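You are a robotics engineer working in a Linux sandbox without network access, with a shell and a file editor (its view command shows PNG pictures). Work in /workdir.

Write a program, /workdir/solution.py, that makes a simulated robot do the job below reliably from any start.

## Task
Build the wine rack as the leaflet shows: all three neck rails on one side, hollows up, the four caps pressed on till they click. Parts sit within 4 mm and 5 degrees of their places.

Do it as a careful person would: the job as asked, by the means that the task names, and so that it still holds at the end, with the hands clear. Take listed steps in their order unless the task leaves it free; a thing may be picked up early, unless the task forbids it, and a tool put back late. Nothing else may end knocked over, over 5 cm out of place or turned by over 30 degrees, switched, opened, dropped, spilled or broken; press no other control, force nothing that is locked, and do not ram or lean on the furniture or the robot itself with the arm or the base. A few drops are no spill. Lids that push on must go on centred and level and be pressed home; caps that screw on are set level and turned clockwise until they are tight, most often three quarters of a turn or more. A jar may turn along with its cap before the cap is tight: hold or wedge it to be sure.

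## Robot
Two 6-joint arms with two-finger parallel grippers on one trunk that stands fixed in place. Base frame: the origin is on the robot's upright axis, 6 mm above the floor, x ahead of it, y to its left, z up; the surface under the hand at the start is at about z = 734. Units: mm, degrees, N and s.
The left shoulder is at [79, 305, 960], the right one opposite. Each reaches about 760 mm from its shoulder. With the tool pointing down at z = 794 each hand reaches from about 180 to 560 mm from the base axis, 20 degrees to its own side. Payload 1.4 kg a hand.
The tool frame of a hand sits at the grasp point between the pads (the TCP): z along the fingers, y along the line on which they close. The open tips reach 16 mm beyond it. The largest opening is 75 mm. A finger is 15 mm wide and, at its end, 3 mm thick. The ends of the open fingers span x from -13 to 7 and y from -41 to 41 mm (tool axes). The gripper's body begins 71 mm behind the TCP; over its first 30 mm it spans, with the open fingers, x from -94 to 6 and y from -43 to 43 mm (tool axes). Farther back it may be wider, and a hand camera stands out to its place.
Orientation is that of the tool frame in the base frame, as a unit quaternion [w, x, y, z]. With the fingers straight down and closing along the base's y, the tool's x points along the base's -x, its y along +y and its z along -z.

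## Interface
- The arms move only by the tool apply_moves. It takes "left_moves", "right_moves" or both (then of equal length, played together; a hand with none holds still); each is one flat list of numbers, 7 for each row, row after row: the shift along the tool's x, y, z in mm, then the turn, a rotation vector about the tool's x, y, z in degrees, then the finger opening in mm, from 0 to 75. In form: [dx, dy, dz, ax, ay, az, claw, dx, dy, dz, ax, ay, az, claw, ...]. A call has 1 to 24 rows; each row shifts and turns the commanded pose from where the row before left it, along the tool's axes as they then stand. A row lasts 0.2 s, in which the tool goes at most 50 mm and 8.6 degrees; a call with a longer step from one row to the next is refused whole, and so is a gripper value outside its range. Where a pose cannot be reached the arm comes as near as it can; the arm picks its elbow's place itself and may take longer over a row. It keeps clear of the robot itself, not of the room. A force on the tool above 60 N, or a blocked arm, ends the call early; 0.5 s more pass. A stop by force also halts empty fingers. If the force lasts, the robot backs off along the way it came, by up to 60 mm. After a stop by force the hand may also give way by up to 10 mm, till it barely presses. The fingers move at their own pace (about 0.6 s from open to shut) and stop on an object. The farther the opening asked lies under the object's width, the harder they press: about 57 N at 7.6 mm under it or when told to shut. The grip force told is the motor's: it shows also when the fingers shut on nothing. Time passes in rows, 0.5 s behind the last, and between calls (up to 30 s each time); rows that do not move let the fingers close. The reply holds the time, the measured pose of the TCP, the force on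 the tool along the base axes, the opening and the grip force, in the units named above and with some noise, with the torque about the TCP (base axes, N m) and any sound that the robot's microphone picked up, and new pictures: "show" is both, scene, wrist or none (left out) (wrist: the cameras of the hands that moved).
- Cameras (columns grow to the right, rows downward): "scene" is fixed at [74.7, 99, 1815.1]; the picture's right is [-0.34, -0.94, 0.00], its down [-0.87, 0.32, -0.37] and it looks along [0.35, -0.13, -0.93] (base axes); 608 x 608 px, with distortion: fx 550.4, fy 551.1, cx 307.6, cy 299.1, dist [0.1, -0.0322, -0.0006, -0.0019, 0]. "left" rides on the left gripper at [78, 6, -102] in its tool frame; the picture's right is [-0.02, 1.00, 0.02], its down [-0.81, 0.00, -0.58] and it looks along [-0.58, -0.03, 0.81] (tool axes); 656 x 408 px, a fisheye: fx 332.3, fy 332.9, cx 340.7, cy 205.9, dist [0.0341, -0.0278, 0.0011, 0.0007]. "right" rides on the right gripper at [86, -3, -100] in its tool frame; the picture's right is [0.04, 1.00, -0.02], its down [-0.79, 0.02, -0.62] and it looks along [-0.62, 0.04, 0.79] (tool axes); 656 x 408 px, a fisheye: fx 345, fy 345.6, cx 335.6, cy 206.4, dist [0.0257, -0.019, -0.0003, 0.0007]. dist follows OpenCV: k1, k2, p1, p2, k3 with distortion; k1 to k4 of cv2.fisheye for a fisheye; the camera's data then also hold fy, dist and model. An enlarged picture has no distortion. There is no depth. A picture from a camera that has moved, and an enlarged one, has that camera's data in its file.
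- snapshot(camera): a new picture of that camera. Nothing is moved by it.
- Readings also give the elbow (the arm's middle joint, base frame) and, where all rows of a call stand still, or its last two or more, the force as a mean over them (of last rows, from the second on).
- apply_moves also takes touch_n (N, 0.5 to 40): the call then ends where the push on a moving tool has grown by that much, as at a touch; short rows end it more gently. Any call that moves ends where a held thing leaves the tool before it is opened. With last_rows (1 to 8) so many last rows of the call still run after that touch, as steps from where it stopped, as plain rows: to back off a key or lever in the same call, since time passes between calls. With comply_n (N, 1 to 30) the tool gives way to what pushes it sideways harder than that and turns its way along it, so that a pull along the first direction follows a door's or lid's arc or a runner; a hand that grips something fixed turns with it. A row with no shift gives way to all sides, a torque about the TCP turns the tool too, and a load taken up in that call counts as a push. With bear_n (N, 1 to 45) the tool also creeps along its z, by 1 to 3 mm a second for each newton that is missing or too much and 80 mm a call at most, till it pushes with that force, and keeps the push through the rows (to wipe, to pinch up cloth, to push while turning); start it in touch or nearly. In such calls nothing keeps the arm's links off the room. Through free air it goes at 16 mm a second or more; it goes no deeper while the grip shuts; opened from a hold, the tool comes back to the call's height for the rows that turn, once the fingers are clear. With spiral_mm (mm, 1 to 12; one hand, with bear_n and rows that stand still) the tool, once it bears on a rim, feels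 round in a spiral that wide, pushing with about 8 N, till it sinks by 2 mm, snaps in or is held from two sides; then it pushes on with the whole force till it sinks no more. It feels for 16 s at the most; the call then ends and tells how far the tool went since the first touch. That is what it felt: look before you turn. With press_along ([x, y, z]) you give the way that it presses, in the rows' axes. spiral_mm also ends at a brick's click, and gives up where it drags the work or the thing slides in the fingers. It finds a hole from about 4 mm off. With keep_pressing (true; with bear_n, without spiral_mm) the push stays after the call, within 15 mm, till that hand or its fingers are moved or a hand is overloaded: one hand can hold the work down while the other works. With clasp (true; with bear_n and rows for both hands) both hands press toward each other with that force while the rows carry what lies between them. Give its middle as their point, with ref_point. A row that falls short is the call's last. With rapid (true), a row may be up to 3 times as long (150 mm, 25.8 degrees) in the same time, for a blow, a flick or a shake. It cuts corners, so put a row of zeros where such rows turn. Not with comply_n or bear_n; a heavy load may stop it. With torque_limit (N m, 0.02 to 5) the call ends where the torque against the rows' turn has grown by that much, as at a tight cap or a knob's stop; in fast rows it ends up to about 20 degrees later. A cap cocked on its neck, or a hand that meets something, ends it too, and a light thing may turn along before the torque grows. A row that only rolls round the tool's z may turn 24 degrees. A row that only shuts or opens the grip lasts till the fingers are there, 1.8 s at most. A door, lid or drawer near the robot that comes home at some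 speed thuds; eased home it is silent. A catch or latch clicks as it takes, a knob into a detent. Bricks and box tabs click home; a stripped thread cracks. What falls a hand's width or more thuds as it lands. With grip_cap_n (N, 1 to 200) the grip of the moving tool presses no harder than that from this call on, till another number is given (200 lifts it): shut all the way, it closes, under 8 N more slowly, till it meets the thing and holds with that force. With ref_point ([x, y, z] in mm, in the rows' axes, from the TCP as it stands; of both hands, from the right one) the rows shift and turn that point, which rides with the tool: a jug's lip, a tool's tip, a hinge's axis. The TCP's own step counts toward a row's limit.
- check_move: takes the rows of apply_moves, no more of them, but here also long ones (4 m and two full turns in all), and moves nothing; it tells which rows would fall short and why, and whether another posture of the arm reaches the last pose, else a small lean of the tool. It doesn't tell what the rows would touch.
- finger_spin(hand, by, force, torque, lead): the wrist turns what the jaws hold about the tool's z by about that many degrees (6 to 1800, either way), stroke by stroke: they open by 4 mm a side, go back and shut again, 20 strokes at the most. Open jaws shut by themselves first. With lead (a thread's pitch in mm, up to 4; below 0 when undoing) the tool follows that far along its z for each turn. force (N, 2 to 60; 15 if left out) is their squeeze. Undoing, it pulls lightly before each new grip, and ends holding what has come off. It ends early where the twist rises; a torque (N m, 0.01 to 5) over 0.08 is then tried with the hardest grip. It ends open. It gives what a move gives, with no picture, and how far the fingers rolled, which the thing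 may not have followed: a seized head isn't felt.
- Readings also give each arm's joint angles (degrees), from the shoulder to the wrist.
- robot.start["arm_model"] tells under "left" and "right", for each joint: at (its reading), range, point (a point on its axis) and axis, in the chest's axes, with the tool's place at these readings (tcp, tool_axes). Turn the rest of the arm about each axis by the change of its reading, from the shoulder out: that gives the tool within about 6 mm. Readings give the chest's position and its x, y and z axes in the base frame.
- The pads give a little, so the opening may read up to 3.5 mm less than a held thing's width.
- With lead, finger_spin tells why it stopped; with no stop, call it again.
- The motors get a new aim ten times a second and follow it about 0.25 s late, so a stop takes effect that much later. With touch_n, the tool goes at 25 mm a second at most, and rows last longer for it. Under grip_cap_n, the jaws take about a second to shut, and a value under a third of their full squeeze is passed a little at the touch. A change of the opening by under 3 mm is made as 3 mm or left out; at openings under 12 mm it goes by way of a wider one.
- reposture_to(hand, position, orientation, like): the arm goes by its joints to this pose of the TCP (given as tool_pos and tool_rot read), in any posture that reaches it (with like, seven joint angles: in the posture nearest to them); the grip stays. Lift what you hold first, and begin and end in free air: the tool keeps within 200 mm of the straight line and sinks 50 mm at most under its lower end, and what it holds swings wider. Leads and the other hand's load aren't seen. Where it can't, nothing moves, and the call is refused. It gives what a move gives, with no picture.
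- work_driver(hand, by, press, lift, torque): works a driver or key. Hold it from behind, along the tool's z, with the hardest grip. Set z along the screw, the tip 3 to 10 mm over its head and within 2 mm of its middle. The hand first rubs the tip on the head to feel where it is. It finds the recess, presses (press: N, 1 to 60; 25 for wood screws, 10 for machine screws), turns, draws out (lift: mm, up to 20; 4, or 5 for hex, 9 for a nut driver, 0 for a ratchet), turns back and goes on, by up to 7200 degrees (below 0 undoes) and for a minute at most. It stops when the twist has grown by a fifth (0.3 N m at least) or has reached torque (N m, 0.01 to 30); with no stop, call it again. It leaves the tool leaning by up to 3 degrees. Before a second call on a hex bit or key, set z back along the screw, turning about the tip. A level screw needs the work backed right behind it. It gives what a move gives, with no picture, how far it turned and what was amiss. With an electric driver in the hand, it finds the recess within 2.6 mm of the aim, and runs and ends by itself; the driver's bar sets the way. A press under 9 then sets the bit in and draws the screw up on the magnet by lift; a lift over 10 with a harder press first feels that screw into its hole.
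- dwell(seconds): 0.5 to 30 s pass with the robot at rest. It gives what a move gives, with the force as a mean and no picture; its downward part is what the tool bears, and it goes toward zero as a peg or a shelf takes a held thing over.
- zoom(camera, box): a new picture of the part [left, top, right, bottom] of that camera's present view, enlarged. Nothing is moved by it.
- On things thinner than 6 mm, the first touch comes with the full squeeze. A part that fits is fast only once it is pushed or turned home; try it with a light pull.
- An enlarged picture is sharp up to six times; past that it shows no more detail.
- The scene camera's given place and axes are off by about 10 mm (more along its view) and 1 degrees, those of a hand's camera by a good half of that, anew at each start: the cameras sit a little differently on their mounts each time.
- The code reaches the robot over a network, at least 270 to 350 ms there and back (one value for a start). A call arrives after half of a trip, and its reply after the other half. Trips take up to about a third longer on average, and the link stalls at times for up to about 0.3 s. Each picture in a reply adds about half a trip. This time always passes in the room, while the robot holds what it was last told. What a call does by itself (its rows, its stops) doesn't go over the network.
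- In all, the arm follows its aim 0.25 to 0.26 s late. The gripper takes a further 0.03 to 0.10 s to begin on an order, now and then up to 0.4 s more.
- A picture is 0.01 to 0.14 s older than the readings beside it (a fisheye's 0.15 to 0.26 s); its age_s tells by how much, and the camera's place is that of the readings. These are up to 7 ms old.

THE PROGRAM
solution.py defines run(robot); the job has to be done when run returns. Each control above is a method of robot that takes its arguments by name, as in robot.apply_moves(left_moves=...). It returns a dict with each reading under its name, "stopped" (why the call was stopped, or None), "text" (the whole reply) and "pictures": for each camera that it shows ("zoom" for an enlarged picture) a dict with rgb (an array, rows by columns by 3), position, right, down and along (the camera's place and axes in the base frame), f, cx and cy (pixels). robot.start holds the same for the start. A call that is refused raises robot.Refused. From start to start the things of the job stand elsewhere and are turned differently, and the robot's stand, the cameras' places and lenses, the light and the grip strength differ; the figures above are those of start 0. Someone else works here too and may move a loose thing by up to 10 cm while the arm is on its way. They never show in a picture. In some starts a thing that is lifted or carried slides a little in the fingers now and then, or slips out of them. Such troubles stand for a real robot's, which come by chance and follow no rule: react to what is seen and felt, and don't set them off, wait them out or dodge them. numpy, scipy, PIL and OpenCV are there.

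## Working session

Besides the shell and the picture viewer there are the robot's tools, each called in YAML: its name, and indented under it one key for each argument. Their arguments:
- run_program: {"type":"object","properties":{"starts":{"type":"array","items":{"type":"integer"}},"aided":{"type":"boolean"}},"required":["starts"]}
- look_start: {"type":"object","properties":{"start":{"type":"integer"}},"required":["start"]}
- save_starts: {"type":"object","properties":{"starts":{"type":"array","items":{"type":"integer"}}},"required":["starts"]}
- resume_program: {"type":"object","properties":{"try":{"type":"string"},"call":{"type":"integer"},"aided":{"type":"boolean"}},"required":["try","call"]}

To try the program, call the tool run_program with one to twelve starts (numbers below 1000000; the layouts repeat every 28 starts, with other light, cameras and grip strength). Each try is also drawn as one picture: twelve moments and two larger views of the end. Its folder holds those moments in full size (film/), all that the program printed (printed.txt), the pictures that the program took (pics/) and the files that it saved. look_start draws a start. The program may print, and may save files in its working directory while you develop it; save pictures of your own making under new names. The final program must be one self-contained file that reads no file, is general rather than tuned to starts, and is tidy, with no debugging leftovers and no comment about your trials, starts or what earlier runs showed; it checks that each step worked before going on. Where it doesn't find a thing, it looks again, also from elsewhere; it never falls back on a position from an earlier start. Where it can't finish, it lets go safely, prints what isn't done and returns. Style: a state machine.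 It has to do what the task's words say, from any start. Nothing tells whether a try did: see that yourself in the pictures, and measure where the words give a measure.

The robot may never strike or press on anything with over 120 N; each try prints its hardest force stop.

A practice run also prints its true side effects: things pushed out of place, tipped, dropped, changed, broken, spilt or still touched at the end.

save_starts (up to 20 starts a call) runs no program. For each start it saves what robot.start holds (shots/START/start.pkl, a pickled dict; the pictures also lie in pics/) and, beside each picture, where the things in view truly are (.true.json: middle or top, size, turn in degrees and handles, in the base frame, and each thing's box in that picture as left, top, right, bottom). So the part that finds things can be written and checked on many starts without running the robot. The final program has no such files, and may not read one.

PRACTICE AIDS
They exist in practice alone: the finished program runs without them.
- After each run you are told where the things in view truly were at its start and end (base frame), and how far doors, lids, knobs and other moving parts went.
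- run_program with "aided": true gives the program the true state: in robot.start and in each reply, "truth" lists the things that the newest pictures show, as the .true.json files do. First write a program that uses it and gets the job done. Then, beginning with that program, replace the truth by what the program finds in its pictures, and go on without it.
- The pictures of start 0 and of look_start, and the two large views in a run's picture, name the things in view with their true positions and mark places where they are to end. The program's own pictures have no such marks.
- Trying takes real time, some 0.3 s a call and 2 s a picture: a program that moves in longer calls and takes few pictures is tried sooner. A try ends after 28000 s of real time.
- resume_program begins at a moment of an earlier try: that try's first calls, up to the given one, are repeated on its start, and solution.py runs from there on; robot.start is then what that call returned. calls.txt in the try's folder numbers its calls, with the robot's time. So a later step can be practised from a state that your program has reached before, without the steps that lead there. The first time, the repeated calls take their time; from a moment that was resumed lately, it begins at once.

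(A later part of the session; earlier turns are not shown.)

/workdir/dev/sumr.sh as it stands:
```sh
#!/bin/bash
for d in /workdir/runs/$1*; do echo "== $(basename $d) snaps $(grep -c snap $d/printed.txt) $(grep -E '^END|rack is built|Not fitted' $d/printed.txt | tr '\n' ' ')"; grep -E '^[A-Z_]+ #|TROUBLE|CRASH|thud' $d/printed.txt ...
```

run_program:
  starts: [262,263,264,265,266,267,268,269,270,271,272,273]

```text
start 262: the program ran to its end; ended at 2168 s after 768 calls; force stops 0; side effects: none; picture: runs/046_start262/film.png
truly, at the start (base frame, mm): wine rack base middle [387.0, 30.0, 771.0], turned -106.0 degrees; neck rail middle [317.0, 394.0, 750.0], turned -113.0 degrees; bottle rail middle [361.0, 365.0, 750.0], turned -110.0 degrees; rack upright middle [351.0, -198.0, 805.0], turned 100.0 degrees; rack upright middle [333.0, -254.0, 805.0], turned 100.0 degrees; rack upright middle [336.0, -292.0, 805.0], turned 58.0 degrees; rack upright middle [343.0, -347.0, 805.0], turned -56.0 degrees; neck rail middle [461.0, 343.0, 750.0], turned -110.0 degrees; bottle rail middle [528.0, 291.0, 750.0], turned -105.0 degrees; rack upright middle [398.0, -182.0, 805.0], turned -170.0 degrees; rack upright middle [388.0, -229.0, 805.0], turned 107.0 degrees; rack upright middle [384.0, -290.0, 805.0], turned 70.0 degrees; rack upright middle [401.0, -346.0, 805.0], turned -80.0 degrees; neck rail middle [406.0, 341.0, 750.0], turned -107.0 degrees; bottle rail middle [583.0, 283.0, 750.0], turned -103.0 degrees; side tie middle [218.0, 63.0, 739.0], turned -102.0 degrees
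truly, at the end (base frame, mm): wine rack base middle [370.0, 51.0, 771.0], turned -8.0 degrees; neck rail middle [466.0, -2.0, 869.0], turned -77.0 degrees; bottle rail middle [360.0, -31.0, 873.0], turned 172.0 degrees; rack upright middle [493.0, 115.0, 849.0], turned -154.0 degrees; rack upright middle [248.0, -14.0, 849.0], turned -137.0 degrees; rack upright middle [269.0, 146.0, 849.0], turned -176.0 degrees; rack upright middle [471.0, -47.0, 850.0], turned 70.0 degrees; neck rail middle [381.0, 130.0, 872.0], turned 172.0 degrees; bottle rail middle [541.0, 431.0, 750.0], turned -167.0 degrees; rack upright middle [410.0, 39.0, 768.0], turned 123.0 degrees; rack upright middle [485.0, 216.0, 750.0], turned -152.0 degrees; rack upright middle [426.0, 201.0, 744.0], turned 36.0 degrees; rack upright middle [249.0, -15.0, 954.0], turned 42.0 degrees; neck rail middle [381.0, 130.0, 768.0], turned 172.0 degrees; bottle rail middle [359.0, -29.0, 768.0], turned -8.0 degrees; side tie middle [198.0, 64.0, 739.0], turned -90.0 degrees

start 263: the program ran to its end; ended at 1818 s after 751 calls; force stops 0; side effects: none; picture: runs/046_start263/film.png
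truly, at the start (base frame, mm): wine rack base middle [433.0, 196.0, 786.0], turned -158.0 degrees; neck rail middle [200.0, 490.0, 766.0], turned -84.0 degrees; bottle rail middle [420.0, 474.0, 766.0], turned -99.0 degrees; rack upright middle [556.0, -13.0, 819.0], turned 46.0 degrees; rack upright middle [533.0, -83.0, 819.0], turned 150.0 degrees; rack upright middle [507.0, -137.0, 819.0], turned -148.0 degrees; rack upright middle [507.0, -182.0, 819.0], turned -110.0 degrees; neck rail middle [539.0, 533.0, 766.0], turned 90.0 degrees; bottle rail middle [259.0, 453.0, 766.0], turned -81.0 degrees; rack upright middle [606.0, -52.0, 819.0], turned 143.0 degrees; rack upright middle [581.0, -101.0, 819.0], turned 29.0 degrees; rack upright middle [554.0, -141.0, 819.0], turned 154.0 degrees; rack upright middle [550.0, -178.0, 819.0], turned -98.0 degrees; neck rail middle [358.0, 501.0, 766.0], turned -88.0 degrees; bottle rail middle [490.0, 484.0, 766.0], turned 88.0 degrees; side tie middle [291.0, -89.0, 755.0], turned -83.0 degrees
truly, at the end (base frame, mm): wine rack base middle [352.0, 165.0, 786.0], turned -164.0 degrees; neck rail middle [374.0, 90.0, 784.0], turned -164.0 degrees; bottle rail middle [330.0, 239.0, 784.0], turned -164.0 degrees; rack upright middle [435.0, 270.0, 862.0], turned 70.0 degrees; rack upright middle [479.0, 120.0, 862.0], turned 169.0 degrees; rack upright middle [226.0, 209.0, 862.0], turned -85.0 degrees; rack upright middle [270.0, 59.0, 862.0], turned -76.0 degrees; neck rail middle [374.0, 90.0, 985.0], turned 16.0 degrees; bottle rail middle [331.0, 239.0, 885.0], turned -164.0 degrees; rack upright middle [479.0, 120.0, 963.0], turned 174.0 degrees; rack upright middle [226.0, 208.0, 963.0], turned 53.0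 degrees; rack upright middle [435.0, 270.0, 963.0], turned -165.0 degrees; rack upright middle [270.0, 59.0, 963.0], turned -54.0 degrees; neck rail middle [374.0, 90.0, 885.0], turned -164.0 degrees; bottle rail middle [330.0, 239.0, 985.0], turned 16.0 degrees; side tie middle [248.0, 134.0, 1008.0], turned -74.0 degrees

start 264: the program ran to its end; ended at 1800 s after 750 calls; force stops 0; side effects: none; picture: runs/046_start264/film.png
truly, at the start (base frame, mm): wine rack base middle [431.0, 64.0, 770.0], turned -8.0 degrees; neck rail middle [538.0, 400.0, 750.0], turned 99.0 degrees; bottle rail middle [257.0, 346.0, 750.0], turned 84.0 degrees; rack upright middle [467.0, -130.0, 803.0], turned -130.0 degrees; rack upright middle [481.0, -168.0, 803.0], turned -31.0 degrees; rack upright middle [509.0, -224.0, 803.0], turned 141.0 degrees; rack upright middle [512.0, -282.0, 803.0], turned -177.0 degrees; neck rail middle [337.0, 364.0, 750.0], turned -82.0 degrees; bottle rail middle [434.0, 406.0, 750.0], turned 100.0 degrees; rack upright middle [510.0, -123.0, 803.0], turned -69.0 degrees; rack upright middle [542.0, -168.0, 803.0], turned 158.0 degrees; rack upright middle [550.0, -241.0, 803.0], turned -91.0 degrees; rack upright middle [557.0, -287.0, 803.0], turned -172.0 degrees; neck rail middle [489.0, 385.0, 750.0], turned 105.0 degrees; bottle rail middle [389.0, 370.0, 750.0], turned 106.0 degrees; side tie middle [361.0, -236.0, 739.0], turned -84.0 degrees
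truly, at the end (base frame, mm): wine rack base middle [384.0, 66.0, 770.0], turned -44.0 degrees; neck rail middle [437.0, 121.0, 968.0], turned 136.0 degrees; bottle rail middle [330.0, 11.0, 767.0], turned -44.0 degrees; rack upright middle [407.0, -65.0, 845.0], turned -100.0 degrees; rack upright middle [515.0, 45.0, 845.0], turned -21.0 degrees; rack upright middle [360.0, 197.0, 845.0], turned -174.0 degrees; rack upright middle [252.0, 87.0, 845.0], turned -110.0 degrees; neck rail middle [437.0, 122.0, 767.0], turned 136.0 degrees; bottle rail middle [330.0, 10.0, 968.0], turned -44.0 degrees; rack upright middle [252.0, 86.0, 946.0], turned -25.0 degrees; rack upright middle [514.0, 46.0, 946.0], turned 178.0 degrees; rack upright middle [407.0, -65.0, 946.0], turned -61.0 degrees; rack upright middle [360.0, 197.0, 946.0], turned -123.0 degrees; neck rail middle [438.0, 121.0, 867.0], turned 135.0 degrees; bottle rail middle [329.0, 11.0, 867.0], turned 136.0 degrees; side tie middle [306.0, 142.0, 990.0], turned -134.0 degrees

start 265: the program ran to its end; ended at 1965 s after 776 calls; force stops 0; side effects: none; picture: runs/046_start265/film.png
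truly, at the start (base frame, mm): wine rack base middle [514.0, 47.0, 772.0], turned -104.0 degrees; neck rail middle [651.0, 327.0, 752.0], turned -104.0 degrees; bottle rail middle [589.0, 317.0, 752.0], turned -98.0 degrees; rack upright middle [427.0, -164.0, 803.0], turned 45.0 degrees; rack upright middle [455.0, -207.0, 803.0], turned 81.0 degrees; rack upright middle [446.0, -256.0, 803.0], turned -107.0 degrees; rack upright middle [461.0, -335.0, 803.0], turned 1.0 degrees; neck rail middle [477.0, 388.0, 752.0], turned -97.0 degrees; bottle rail middle [430.0, 334.0, 752.0], turned -93.0 degrees; rack upright middle [488.0, -183.0, 803.0], turned -94.0 degrees; rack upright middle [525.0, -208.0, 803.0], turned 57.0 degrees; rack upright middle [490.0, -265.0, 803.0], turned -130.0 degrees; rack upright middle [508.0, -319.0, 803.0], turned -51.0 degrees; neck rail middle [520.0, 344.0, 752.0], turned -102.0 degrees; bottle rail middle [690.0, 292.0, 752.0], turned -103.0 degrees; side tie middle [298.0, -320.0, 742.0], turned -99.0 degrees
truly, at the end (base frame, mm): wine rack base middle [386.0, 39.0, 772.0], turned -96.0 degrees; neck rail middle [461.0, 31.0, 866.0], turned 84.0 degrees; bottle rail middle [312.0, 47.0, 769.0], turned -96.0 degrees; rack upright middle [449.0, -73.0, 844.0], turned 43.0 degrees; rack upright middle [472.0, 134.0, 844.0], turned 112.0 degrees; neck rail middle [461.0, 30.0, 963.0], turned -96.0 degrees; bottle rail middle [313.0, 47.0, 963.0], turned -96.0 degrees; rack upright middle [472.0, 134.0, 941.0], turned -58.0 degrees; rack upright middle [449.0, -73.0, 941.0], turned 85.0 degrees; rack upright middle [324.0, 151.0, 941.0], turned -65.0 degrees; neck rail middle [460.0, 30.0, 769.0], turned 84.0 degrees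; bottle rail middle [313.0, 47.0, 866.0], turned -96.0 degrees; side tie middle [398.0, 143.0, 984.0], turned -7.0 degrees; side tie middle [375.0, -65.0, 984.0], turned 174.0 degrees; end cap middle [324.0, 151.0, 1000.0], turned 12.0 degrees; end cap middle [301.0, -57.0, 1000.0], turned -43.0 degrees

start 266: the program ran to its end; ended at 1894 s after 740 calls; force stops 0; side effects: none; picture: runs/046_start266/film.png
truly, at the start (base frame, mm): wine rack base middle [398.0, 307.0, 780.0], turned -94.0 degrees; neck rail middle [453.0, 629.0, 759.0], turned 91.0 degrees; bottle rail middle [281.0, 615.0, 759.0], turned -80.0 degrees; rack upright middle [419.0, 9.0, 813.0], turned 26.0 degrees; rack upright middle [453.0, -29.0, 813.0], turned -10.0 degrees; rack upright middle [468.0, -68.0, 813.0], turned 67.0 degrees; rack upright middle [480.0, -123.0, 813.0], turned 176.0 degrees; neck rail middle [210.0, 605.0, 759.0], turned -83.0 degrees; bottle rail middle [408.0, 592.0, 759.0], turned -89.0 degrees; rack upright middle [473.0, 61.0, 813.0], turned -26.0 degrees; rack upright middle [500.0, -15.0, 813.0], turned 159.0 degrees; rack upright middle [522.0, -44.0, 813.0], turned -116.0 degrees; rack upright middle [567.0, -96.0, 813.0], turned 166.0 degrees; neck rail middle [346.0, 605.0, 759.0], turned -83.0 degrees; bottle rail middle [155.0, 552.0, 759.0], turned -88.0 degrees; side tie middle [223.0, 47.0, 748.0], turned -81.0 degrees
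truly, at the end (base frame, mm): wine rack base middle [356.0, 204.0, 780.0], turned -59.0 degrees; neck rail middle [423.0, 246.0, 982.0], turned -58.0 degrees; bottle rail middle [288.0, 163.0, 982.0], turned 121.0 degrees; rack upright middle [365.0, 340.0, 857.0], turned 76.0 degrees; rack upright middle [481.0, 152.0, 857.0], turned 30.0 degrees; rack upright middle [230.0, 258.0, 857.0], turned 104.0 degrees; rack upright middle [346.0, 69.0, 857.0], turned -167.0 degrees; neck rail middle [423.0, 246.0, 880.0], turned 121.0 degrees; bottle rail middle [288.0, 163.0, 880.0], turned 121.0 degrees; rack upright middle [365.0, 340.0, 960.0], turned 6.0 degrees; rack upright middle [481.0, 152.0, 960.0], turned 171.0 degrees; rack upright middle [230.0, 258.0, 960.0], turned -112.0 degrees; rack upright middle [346.0, 69.0, 960.0], turned -169.0 degrees; neck rail middle [423.0, 246.0, 777.0], turned 121.0 degrees; bottle rail middle [288.0, 164.0, 777.0], turned 121.0 degrees; side tie middle [413.0, 110.0, 1005.0], turned -148.0 degrees

start 267: the program ran to its end; ended at 1847 s after 726 calls; force stops 0; side effects: none; picture: runs/046_start267/film.png
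truly, at the start (base frame, mm): wine rack base middle [427.0, 40.0, 774.0], turned 83.0 degrees; neck rail middle [604.0, 400.0, 752.0], turned -79.0 degrees; bottle rail middle [472.0, 404.0, 752.0], turned -95.0 degrees; rack upright middle [470.0, -166.0, 809.0], turned 147.0 degrees; rack upright middle [492.0, -197.0, 809.0], turned -163.0 degrees; rack upright middle [476.0, -249.0, 809.0], turned 155.0 degrees; rack upright middle [463.0, -319.0, 809.0], turned -102.0 degrees; neck rail middle [340.0, 377.0, 752.0], turned -94.0 degrees; bottle rail middle [535.0, 377.0, 752.0], turned -91.0 degrees; rack upright middle [530.0, -150.0, 809.0], turned -109.0 degrees; rack upright middle [533.0, -198.0, 809.0], turned 33.0 degrees; rack upright middle [543.0, -296.0, 809.0], turned 79.0 degrees; rack upright middle [537.0, -354.0, 809.0], turned -155.0 degrees; neck rail middle [421.0, 385.0, 752.0], turned -99.0 degrees; bottle rail middle [286.0, 406.0, 752.0], turned -99.0 degrees; side tie middle [349.0, -217.0, 740.0], turned 60.0 degrees
truly, at the end (base frame, mm): wine rack base middle [376.0, 75.0, 774.0], turned 107.0 degrees; neck rail middle [455.0, 100.0, 988.0], turned -73.0 degrees; bottle rail middle [296.0, 50.0, 988.0], turned 107.0 degrees; rack upright middle [420.0, 212.0, 855.0], turned -169.0 degrees; rack upright middle [490.0, -12.0, 855.0], turned -135.0 degrees; rack upright middle [261.0, 161.0, 855.0], turned -135.0 degrees; rack upright middle [331.0, -62.0, 855.0], turned -61.0 degrees; neck rail middle [455.0, 100.0, 879.0], turned 108.0 degrees; bottle rail middle [296.0, 50.0, 879.0], turned 108.0 degrees; rack upright middle [420.0, 211.0, 964.0], turned -86.0 degrees; rack upright middle [490.0, -12.0, 964.0], turned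 58.0 degrees; rack upright middle [261.0, 161.0, 964.0], turned 158.0 degrees; rack upright middle [331.0, -62.0, 964.0], turned -108.0 degrees; neck rail middle [456.0, 100.0, 771.0], turned 107.0 degrees; bottle rail middle [297.0, 50.0, 771.0], turned 107.0 degrees; side tie middle [341.0, 186.0, 1012.0], turned 17.0 degrees

start 268: the program ran to its end; ended at 1846 s after 738 calls; force stops 0; side effects: none; picture: runs/046_start268/film.png
truly, at the start (base frame, mm): wine rack base middle [371.0, 195.0, 787.0], turned 174.0 degrees; neck rail middle [422.0, 505.0, 766.0], turned 96.0 degrees; bottle rail middle [242.0, 516.0, 766.0], turned 88.0 degrees; rack upright middle [347.0, -62.0, 821.0], turned -119.0 degrees; rack upright middle [347.0, -122.0, 821.0], turned -125.0 degrees; rack upright middle [346.0, -182.0, 821.0], turned -171.0 degrees; rack upright middle [339.0, -224.0, 821.0], turned -99.0 degrees; neck rail middle [310.0, 471.0, 766.0], turned -85.0 degrees; bottle rail middle [482.0, 445.0, 766.0], turned -92.0 degrees; rack upright middle [419.0, -83.0, 821.0], turned -34.0 degrees; rack upright middle [407.0, -138.0, 821.0], turned -141.0 degrees; rack upright middle [395.0, -171.0, 821.0], turned -178.0 degrees; rack upright middle [411.0, -224.0, 821.0], turned 5.0 degrees; neck rail middle [363.0, 496.0, 766.0], turned -86.0 degrees; bottle rail middle [556.0, 480.0, 766.0], turned -102.0 degrees; side tie middle [178.0, -109.0, 755.0], turned -94.0 degrees
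truly, at the end (base frame, mm): wine rack base middle [358.0, 153.0, 787.0], turned 130.0 degrees; neck rail middle [420.0, 204.0, 993.0], turned -50.0 degrees; bottle rail middle [296.0, 101.0, 889.0], turned -50.0 degrees; rack upright middle [348.0, 290.0, 866.0], turned -80.0 degrees; rack upright middle [492.0, 118.0, 866.0], turned -90.0 degrees; rack upright middle [368.0, 15.0, 866.0], turned 164.0 degrees; rack upright middle [224.0, 188.0, 866.0], turned -40.0 degrees; neck rail middle [420.0, 204.0, 784.0], turned 130.0 degrees; bottle rail middle [296.0, 101.0, 784.0], turned 130.0 degrees; rack upright middle [348.0, 290.0, 970.0], turned -20.0 degrees; rack upright middle [492.0, 118.0, 970.0], turned -129.0 degrees; rack upright middle [224.0, 187.0, 970.0], turned -128.0 degrees; rack upright middle [369.0, 15.0, 970.0], turned 47.0 degrees; neck rail middle [420.0, 204.0, 889.0], turned 130.0 degrees; bottle rail middle [296.0, 101.0, 993.0], turned 130.0 degrees; side tie middle [286.0, 239.0, 1017.0], turned 40.0 degrees

start 269: the program ran to its end; ended at 1632 s after 676 calls; force stops 0; side effects: none; picture: runs/046_start269/film.png
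truly, at the start (base frame, mm): wine rack base middle [396.0, 225.0, 773.0], turned -92.0 degrees; neck rail middle [199.0, 464.0, 753.0], turned -79.0 degrees; bottle rail middle [362.0, 506.0, 753.0], turned -90.0 degrees; rack upright middle [437.0, 33.0, 806.0], turned 152.0 degrees; rack upright middle [426.0, -17.0, 806.0], turned -117.0 degrees; rack upright middle [407.0, -70.0, 806.0], turned -1.0 degrees; rack upright middle [415.0, -128.0, 806.0], turned -160.0 degrees; neck rail middle [505.0, 545.0, 753.0], turned 104.0 degrees; bottle rail middle [433.0, 545.0, 753.0], turned -76.0 degrees; rack upright middle [488.0, 1.0, 806.0], turned -49.0 degrees; rack upright middle [470.0, -69.0, 806.0], turned -73.0 degrees; rack upright middle [472.0, -121.0, 806.0], turned 156.0 degrees; rack upright middle [447.0, -162.0, 806.0], turned 124.0 degrees; neck rail middle [318.0, 498.0, 753.0], turned -87.0 degrees; bottle rail middle [253.0, 519.0, 753.0], turned -82.0 degrees; side tie middle [291.0, -136.0, 743.0], turned -100.0 degrees
truly, at the end (base frame, mm): wine rack base middle [349.0, 171.0, 773.0], turned -58.0 degrees; neck rail middle [414.0, 212.0, 870.0], turned 122.0 degrees; bottle rail middle [285.0, 130.0, 969.0], turned 122.0 degrees; rack upright middle [470.0, 122.0, 848.0], turned 168.0 degrees; rack upright middle [357.0, 302.0, 848.0], turned -65.0 degrees; rack upright middle [341.0, 40.0, 848.0], turned 13.0 degrees; rack upright middle [228.0, 221.0, 848.0], turned -101.0 degrees; neck rail middle [413.0, 212.0, 771.0], turned -58.0 degrees; bottle rail middle [284.0, 131.0, 870.0], turned 122.0 degrees; rack upright middle [470.0, 121.0, 947.0], turned -24.0 degrees; rack upright middle [356.0, 302.0, 947.0], turned -17.0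 degrees; rack upright middle [341.0, 40.0, 947.0], turned 170.0 degrees; rack upright middle [228.0, 221.0, 947.0], turned 178.0 degrees; neck rail middle [413.0, 212.0, 969.0], turned 122.0 degrees; bottle rail middle [285.0, 131.0, 771.0], turned 122.0 degrees; side tie middle [292.0, 261.0, 991.0], turned 32.0 degrees

start 270: the program ran to its end; ended at 1771 s after 725 calls; force stops 0; side effects: none; picture: runs/046_start270/film.png
truly, at the start (base frame, mm): wine rack base middle [430.0, 109.0, 769.0], turned -88.0 degrees; neck rail middle [533.0, 414.0, 749.0], turned 68.0 degrees; bottle rail middle [456.0, 435.0, 749.0], turned -106.0 degrees; rack upright middle [504.0, -105.0, 803.0], turned 152.0 degrees; rack upright middle [485.0, -179.0, 803.0], turned -126.0 degrees; rack upright middle [494.0, -232.0, 803.0], turned 9.0 degrees; rack upright middle [475.0, -263.0, 803.0], turned -93.0 degrees; neck rail middle [343.0, 435.0, 749.0], turned -95.0 degrees; bottle rail middle [609.0, 345.0, 749.0], turned -96.0 degrees; rack upright middle [558.0, -118.0, 803.0], turned -173.0 degrees; rack upright middle [535.0, -152.0, 803.0], turned -151.0 degrees; rack upright middle [546.0, -198.0, 803.0], turned -125.0 degrees; rack upright middle [546.0, -280.0, 803.0], turned 86.0 degrees; neck rail middle [392.0, 416.0, 749.0], turned -95.0 degrees; bottle rail middle [278.0, 383.0, 749.0], turned -99.0 degrees; side tie middle [253.0, -180.0, 738.0], turned -98.0 degrees
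truly, at the end (base frame, mm): wine rack base middle [344.0, 110.0, 769.0], turned -78.0 degrees; neck rail middle [422.0, 127.0, 974.0], turned -78.0 degrees; bottle rail middle [266.0, 94.0, 974.0], turned 102.0 degrees; rack upright middle [445.0, 18.0, 847.0], turned 172.0 degrees; rack upright middle [243.0, 203.0, 847.0], turned -87.0 degrees; rack upright middle [290.0, -15.0, 847.0], turned 68.0 degrees; rack upright middle [399.0, 237.0, 847.0], turned -38.0 degrees; neck rail middle [422.0, 128.0, 870.0], turned 102.0 degrees; bottle rail middle [266.0, 93.0, 766.0], turned -78.0 degrees; rack upright middle [445.0, 18.0, 951.0], turned -144.0 degrees; rack upright middle [399.0, 237.0, 951.0], turned -106.0 degrees; rack upright middle [242.0, 203.0, 951.0], turned -73.0 degrees; rack upright middle [289.0, -15.0, 951.0], turned 141.0 degrees; neck rail middle [422.0, 127.0, 766.0], turned 102.0 degrees; bottle rail middle [266.0, 94.0, 870.0], turned 102.0 degrees; side tie middle [321.0, 220.0, 997.0], turned 12.0 degrees

start 271: the program ran to its end; ended at 1856 s after 723 calls; force stops 0; side effects: none; picture: runs/046_start271/film.png
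truly, at the start (base frame, mm): wine rack base middle [340.0, 229.0, 782.0], turned -79.0 degrees; neck rail middle [188.0, 266.0, 761.0], turned 96.0 degrees; bottle rail middle [398.0, 542.0, 761.0], turned -87.0 degrees; rack upright middle [392.0, 35.0, 817.0], turned 68.0 degrees; rack upright middle [409.0, -24.0, 817.0], turned 150.0 degrees; rack upright middle [431.0, -64.0, 817.0], turned 74.0 degrees; rack upright middle [443.0, -142.0, 817.0], turned -148.0 degrees; neck rail middle [329.0, 571.0, 761.0], turned -79.0 degrees; bottle rail middle [174.0, 559.0, 761.0], turned -67.0 degrees; rack upright middle [455.0, 53.0, 817.0], turned -71.0 degrees; rack upright middle [470.0, -22.0, 817.0], turned -4.0 degrees; rack upright middle [472.0, -67.0, 817.0], turned -67.0 degrees; rack upright middle [485.0, -124.0, 817.0], turned 117.0 degrees; neck rail middle [458.0, 492.0, 761.0], turned -80.0 degrees; bottle rail middle [274.0, 523.0, 761.0], turned 101.0 degrees; side tie middle [250.0, -57.0, 749.0], turned -88.0 degrees
truly, at the end (base frame, mm): wine rack base middle [340.0, 229.0, 782.0], turned -79.0 degrees; neck rail middle [421.0, 245.0, 779.0], turned 101.0 degrees; bottle rail middle [259.0, 212.0, 885.0], turned 101.0 degrees; rack upright middle [237.0, 325.0, 862.0], turned 159.0 degrees; rack upright middle [398.0, 357.0, 862.0], turned -171.0 degrees; rack upright middle [442.0, 132.0, 862.0], turned 94.0 degrees; rack upright middle [282.0, 100.0, 862.0], turned -110.0 degrees; neck rail middle [420.0, 245.0, 992.0], turned -79.0 degrees; bottle rail middle [259.0, 212.0, 992.0], turned 101.0 degrees; rack upright middle [237.0, 325.0, 968.0], turned -45.0 degrees; rack upright middle [397.0, 357.0, 968.0], turned 23.0 degrees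; rack upright middle [443.0, 132.0, 968.0], turned -83.0 degrees; rack upright middle [282.0, 100.0, 968.0], turned 160.0 degrees; neck rail middle [420.0, 244.0, 885.0], turned 101.0 degrees; bottle rail middle [260.0, 213.0, 779.0], turned -79.0 degrees; side tie middle [317.0, 341.0, 1016.0], turned 11.0 degrees

start 272: the program ran to its end; ended at 1672 s after 682 calls; force stops 0; side effects: none; picture: runs/046_start272/film.png
truly, at the start (base frame, mm): wine rack base middle [436.0, 154.0, 768.0], turned -77.0 degrees; neck rail middle [252.0, 442.0, 749.0], turned -88.0 degrees; bottle rail middle [451.0, 438.0, 749.0], turned -89.0 degrees; rack upright middle [412.0, -66.0, 800.0], turned 66.0 degrees; rack upright middle [409.0, -103.0, 800.0], turned -5.0 degrees; rack upright middle [409.0, -178.0, 800.0], turned -77.0 degrees; rack upright middle [408.0, -233.0, 800.0], turned -37.0 degrees; neck rail middle [319.0, 458.0, 749.0], turned -96.0 degrees; bottle rail middle [493.0, 496.0, 749.0], turned -90.0 degrees; rack upright middle [458.0, -60.0, 800.0], turned -90.0 degrees; rack upright middle [452.0, -103.0, 800.0], turned -126.0 degrees; rack upright middle [451.0, -202.0, 800.0], turned 66.0 degrees; rack upright middle [448.0, -240.0, 800.0], turned -90.0 degrees; neck rail middle [380.0, 462.0, 749.0], turned -106.0 degrees; bottle rail middle [548.0, 487.0, 749.0], turned -86.0 degrees; side tie middle [270.0, -131.0, 739.0], turned -82.0 degrees
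truly, at the end (base frame, mm): wine rack base middle [436.0, 154.0, 768.0], turned -77.0 degrees; neck rail middle [509.0, 172.0, 862.0], turned 103.0 degrees; bottle rail middle [364.0, 137.0, 862.0], turned 103.0 degrees; rack upright middle [484.0, 273.0, 841.0], turned 117.0 degrees; rack upright middle [340.0, 238.0, 841.0], turned 34.0 degrees; rack upright middle [388.0, 36.0, 841.0], turned -66.0 degrees; rack upright middle [533.0, 70.0, 841.0], turned -11.0 degrees; neck rail middle [508.0, 171.0, 766.0], turned 103.0 degrees; bottle rail middle [364.0, 137.0, 766.0], turned 103.0 degrees; rack upright middle [485.0, 273.0, 938.0], turned -54.0 degrees; rack upright middle [340.0, 239.0, 938.0], turned -98.0 degrees; rack upright middle [388.0, 36.0, 938.0], turned 42.0 degrees; rack upright middle [533.0, 70.0, 938.0], turned -59.0 degrees; neck rail middle [509.0, 171.0, 959.0], turned 103.0 degrees; bottle rail middle [364.0, 138.0, 959.0], turned -77.0 degrees; side tie middle [412.0, 256.0, 980.0], turned 13.0 degrees

start 273: the program ran to its end; ended at 1859 s after 751 calls; force stops 0; side effects: none; picture: runs/046_start273/film.png
truly, at the start (base frame, mm): wine rack base middle [342.0, 223.0, 778.0], turned -180.0 degrees; neck rail middle [337.0, 609.0, 758.0], turned 100.0 degrees; bottle rail middle [385.0, 593.0, 758.0], turned -83.0 degrees; rack upright middle [401.0, 20.0, 810.0], turned 118.0 degrees; rack upright middle [422.0, -8.0, 810.0], turned 134.0 degrees; rack upright middle [425.0, -78.0, 810.0], turned -8.0 degrees; rack upright middle [426.0, -116.0, 810.0], turned 46.0 degrees; neck rail middle [235.0, 586.0, 758.0], turned -69.0 degrees; bottle rail middle [180.0, 583.0, 758.0], turned 108.0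 degrees; rack upright middle [477.0, 21.0, 810.0], turned -148.0 degrees; rack upright middle [469.0, -36.0, 810.0], turned 63.0 degrees; rack upright middle [485.0, -69.0, 810.0], turned -160.0 degrees; rack upright middle [478.0, -107.0, 810.0], turned 155.0 degrees; neck rail middle [304.0, 535.0, 758.0], turned -81.0 degrees; bottle rail middle [461.0, 606.0, 758.0], turned -73.0 degrees; side tie middle [267.0, -175.0, 748.0], turned -75.0 degrees
truly, at the end (base frame, mm): wine rack base middle [340.0, 236.0, 778.0], turned 146.0 degrees; neck rail middle [298.0, 174.0, 972.0], turned -34.0 degrees; bottle rail middle [382.0, 300.0, 775.0], turned 146.0 degrees; rack upright middle [294.0, 358.0, 852.0], turned 176.0 degrees; rack upright middle [470.0, 241.0, 852.0], turned 155.0 degrees; rack upright middle [386.0, 115.0, 852.0], turned 16.0 degrees; rack upright middle [210.0, 232.0, 852.0], turned 33.0 degrees; neck rail middle [298.0, 174.0, 874.0], turned 146.0 degrees; bottle rail middle [382.0, 300.0, 972.0], turned -34.0 degrees; rack upright middle [470.0, 241.0, 950.0], turned -144.0 degrees; rack upright middle [294.0, 358.0, 950.0], turned 106.0 degrees; rack upright middle [210.0, 232.0, 950.0], turned -174.0 degrees; rack upright middle [386.0, 115.0, 950.0], turned 168.0 degrees; neck rail middle [298.0, 173.0, 775.0], turned 146.0 degrees; bottle rail middle [382.0, 300.0, 874.0], turned 146.0 degrees; side tie middle [252.0, 295.0, 994.0], turned 56.0 degrees
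```

```bash
cd /workdir && bash dev/sumr.sh 046 130 10
```

```text
== 046_start262 snaps 0 Not fitted: 1 x bottle rail, 2 x side tie, 4 x cap. END t3075 cpu427 
REACH #38 done 0 t415 right neck rail cost 13 tilt 40 lean 0 at [-100.9 0.0 19.8] from [406.7 340.5 732.8] to spot [508.4 -462.4 7
TROUBLE something holds up the right hand ['reach', 'reach_for', 'travel', 'follow', 'check_free']
CHOOSE #46 done 0 t485 
FIND_RACK #46 done 0 t485 
INSERT #208 done 1 t1119 
TROUBLE the bottle rail does not go on ['insert']
CHECK #248 done 2 t1226 
TROUBLE there is no place to look from ['check', 'overlook', 'lookout']
CHECK #328 done 5 t1435 
TROUBLE there is no place to look from ['check', 'overlook', 'lookout']
== 046_start263 snaps 4 The rack is built. END t2770 cpu172 
== 046_start264 snaps 4 The rack is built. END t2743 cpu169 
== 046_start265 snaps 4 The rack is built. END t2862 cpu205 
SLIDE_BASE #38 done 0 t423 
TROUBLE the base is not where it was ['slide_base']
CHOOSE #44 done 0 t464 
FIND_RACK #44 done 0 t464 
== 046_start266 snaps 4 The rack is built. END t2741 cpu219 
SLIDE_BASE #38 done 0 t422 
TROUBLE the base is not where it was ['slide_base']
CHOOSE #44 done 0 t453 
FIND_RACK #44 done 0 t453 
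== 046_start267 snaps 4 The rack is built. END t2735 cpu178 
== 046_start268 snaps 4 The rack is built. END t2910 cpu176 
CHOOSE #337 done 7 t1303 
SEARCH #337 done 7 t1303 
== 046_start269 snaps 4 The rack is built. END t2386 cpu167 
== 046_start270 snaps 4 The rack is built. END t2705 cpu167 
== 046_start271 snaps 4 The rack is built. END t2942 cpu207 
== 046_start272 snaps 4 The rack is built. END t2676 cpu174 
== 046_start273 snaps 4 The rack is built. END t2775 cpu196 
CARRY #130 done 1 t708 
TROUBLE stopped in row 6 (left hand): the held thing left the tool; the commanded pose is now the measured one ['carry', 'travel',
CHOOSE #134 done 1 t727 
SEARCH #134 done 1 t727 
```

```bash
cd /workdir; cat dev/st.sh; cat dev/seg.sh; ls runs/046_start262 | head -20
```

```text
#!/bin/bash
# st.sh run [from] [to] [width]: state lines only
awk -v a=${2:-0} -v b=${3:-9999} '/^[A-Z]/ { if ($2 ~ /^#/) n=substr($2,2)+0; if (n>=a && n<=b) print }' /workdir/runs/$1/printed.txt | grep -vE "^(CHOOSE|RECOVER|GRASP|SURVEY|Trouble|WITHDRAW)" | sed 's/ done [0-9]* t[0-9]* / /' | cut -c1-${4:-170} | uniq
#!/bin/bash
# seg.sh run from to
awk -v a=$2 -v b=$3 '{ if ($0 ~ /^  [0-9]+ /) n=$1+0; if (n>=a && n<=b && NF) print }' /workdir/runs/$1/printed.txt | awk '/see/ {if(!p)print; else l=$0; p=1; next} {if(l)print l; l=""; p=0; print}' | cut -c1-${4:-190}
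calls.txt
ck0038_choose.pkl
ck0042_recover.pkl
ck0044_choose.pkl
ck0046_choose.pkl
ck0057_choose.pkl
ck0060_choose.pkl
ck0066_grasp.pkl
ck0076_set_down.pkl
ck0083_choose.pkl
ck0087_grasp.pkl
ck0098_set_down.pkl
ck0105_choose.pkl
ck0113_grasp.pkl
ck0124_set_down.pkl
ck0131_choose.pkl
ck0135_grasp.pkl
ck0144_insert.pkl
ck0162_choose.pkl
ck0165_grasp.pkl
```

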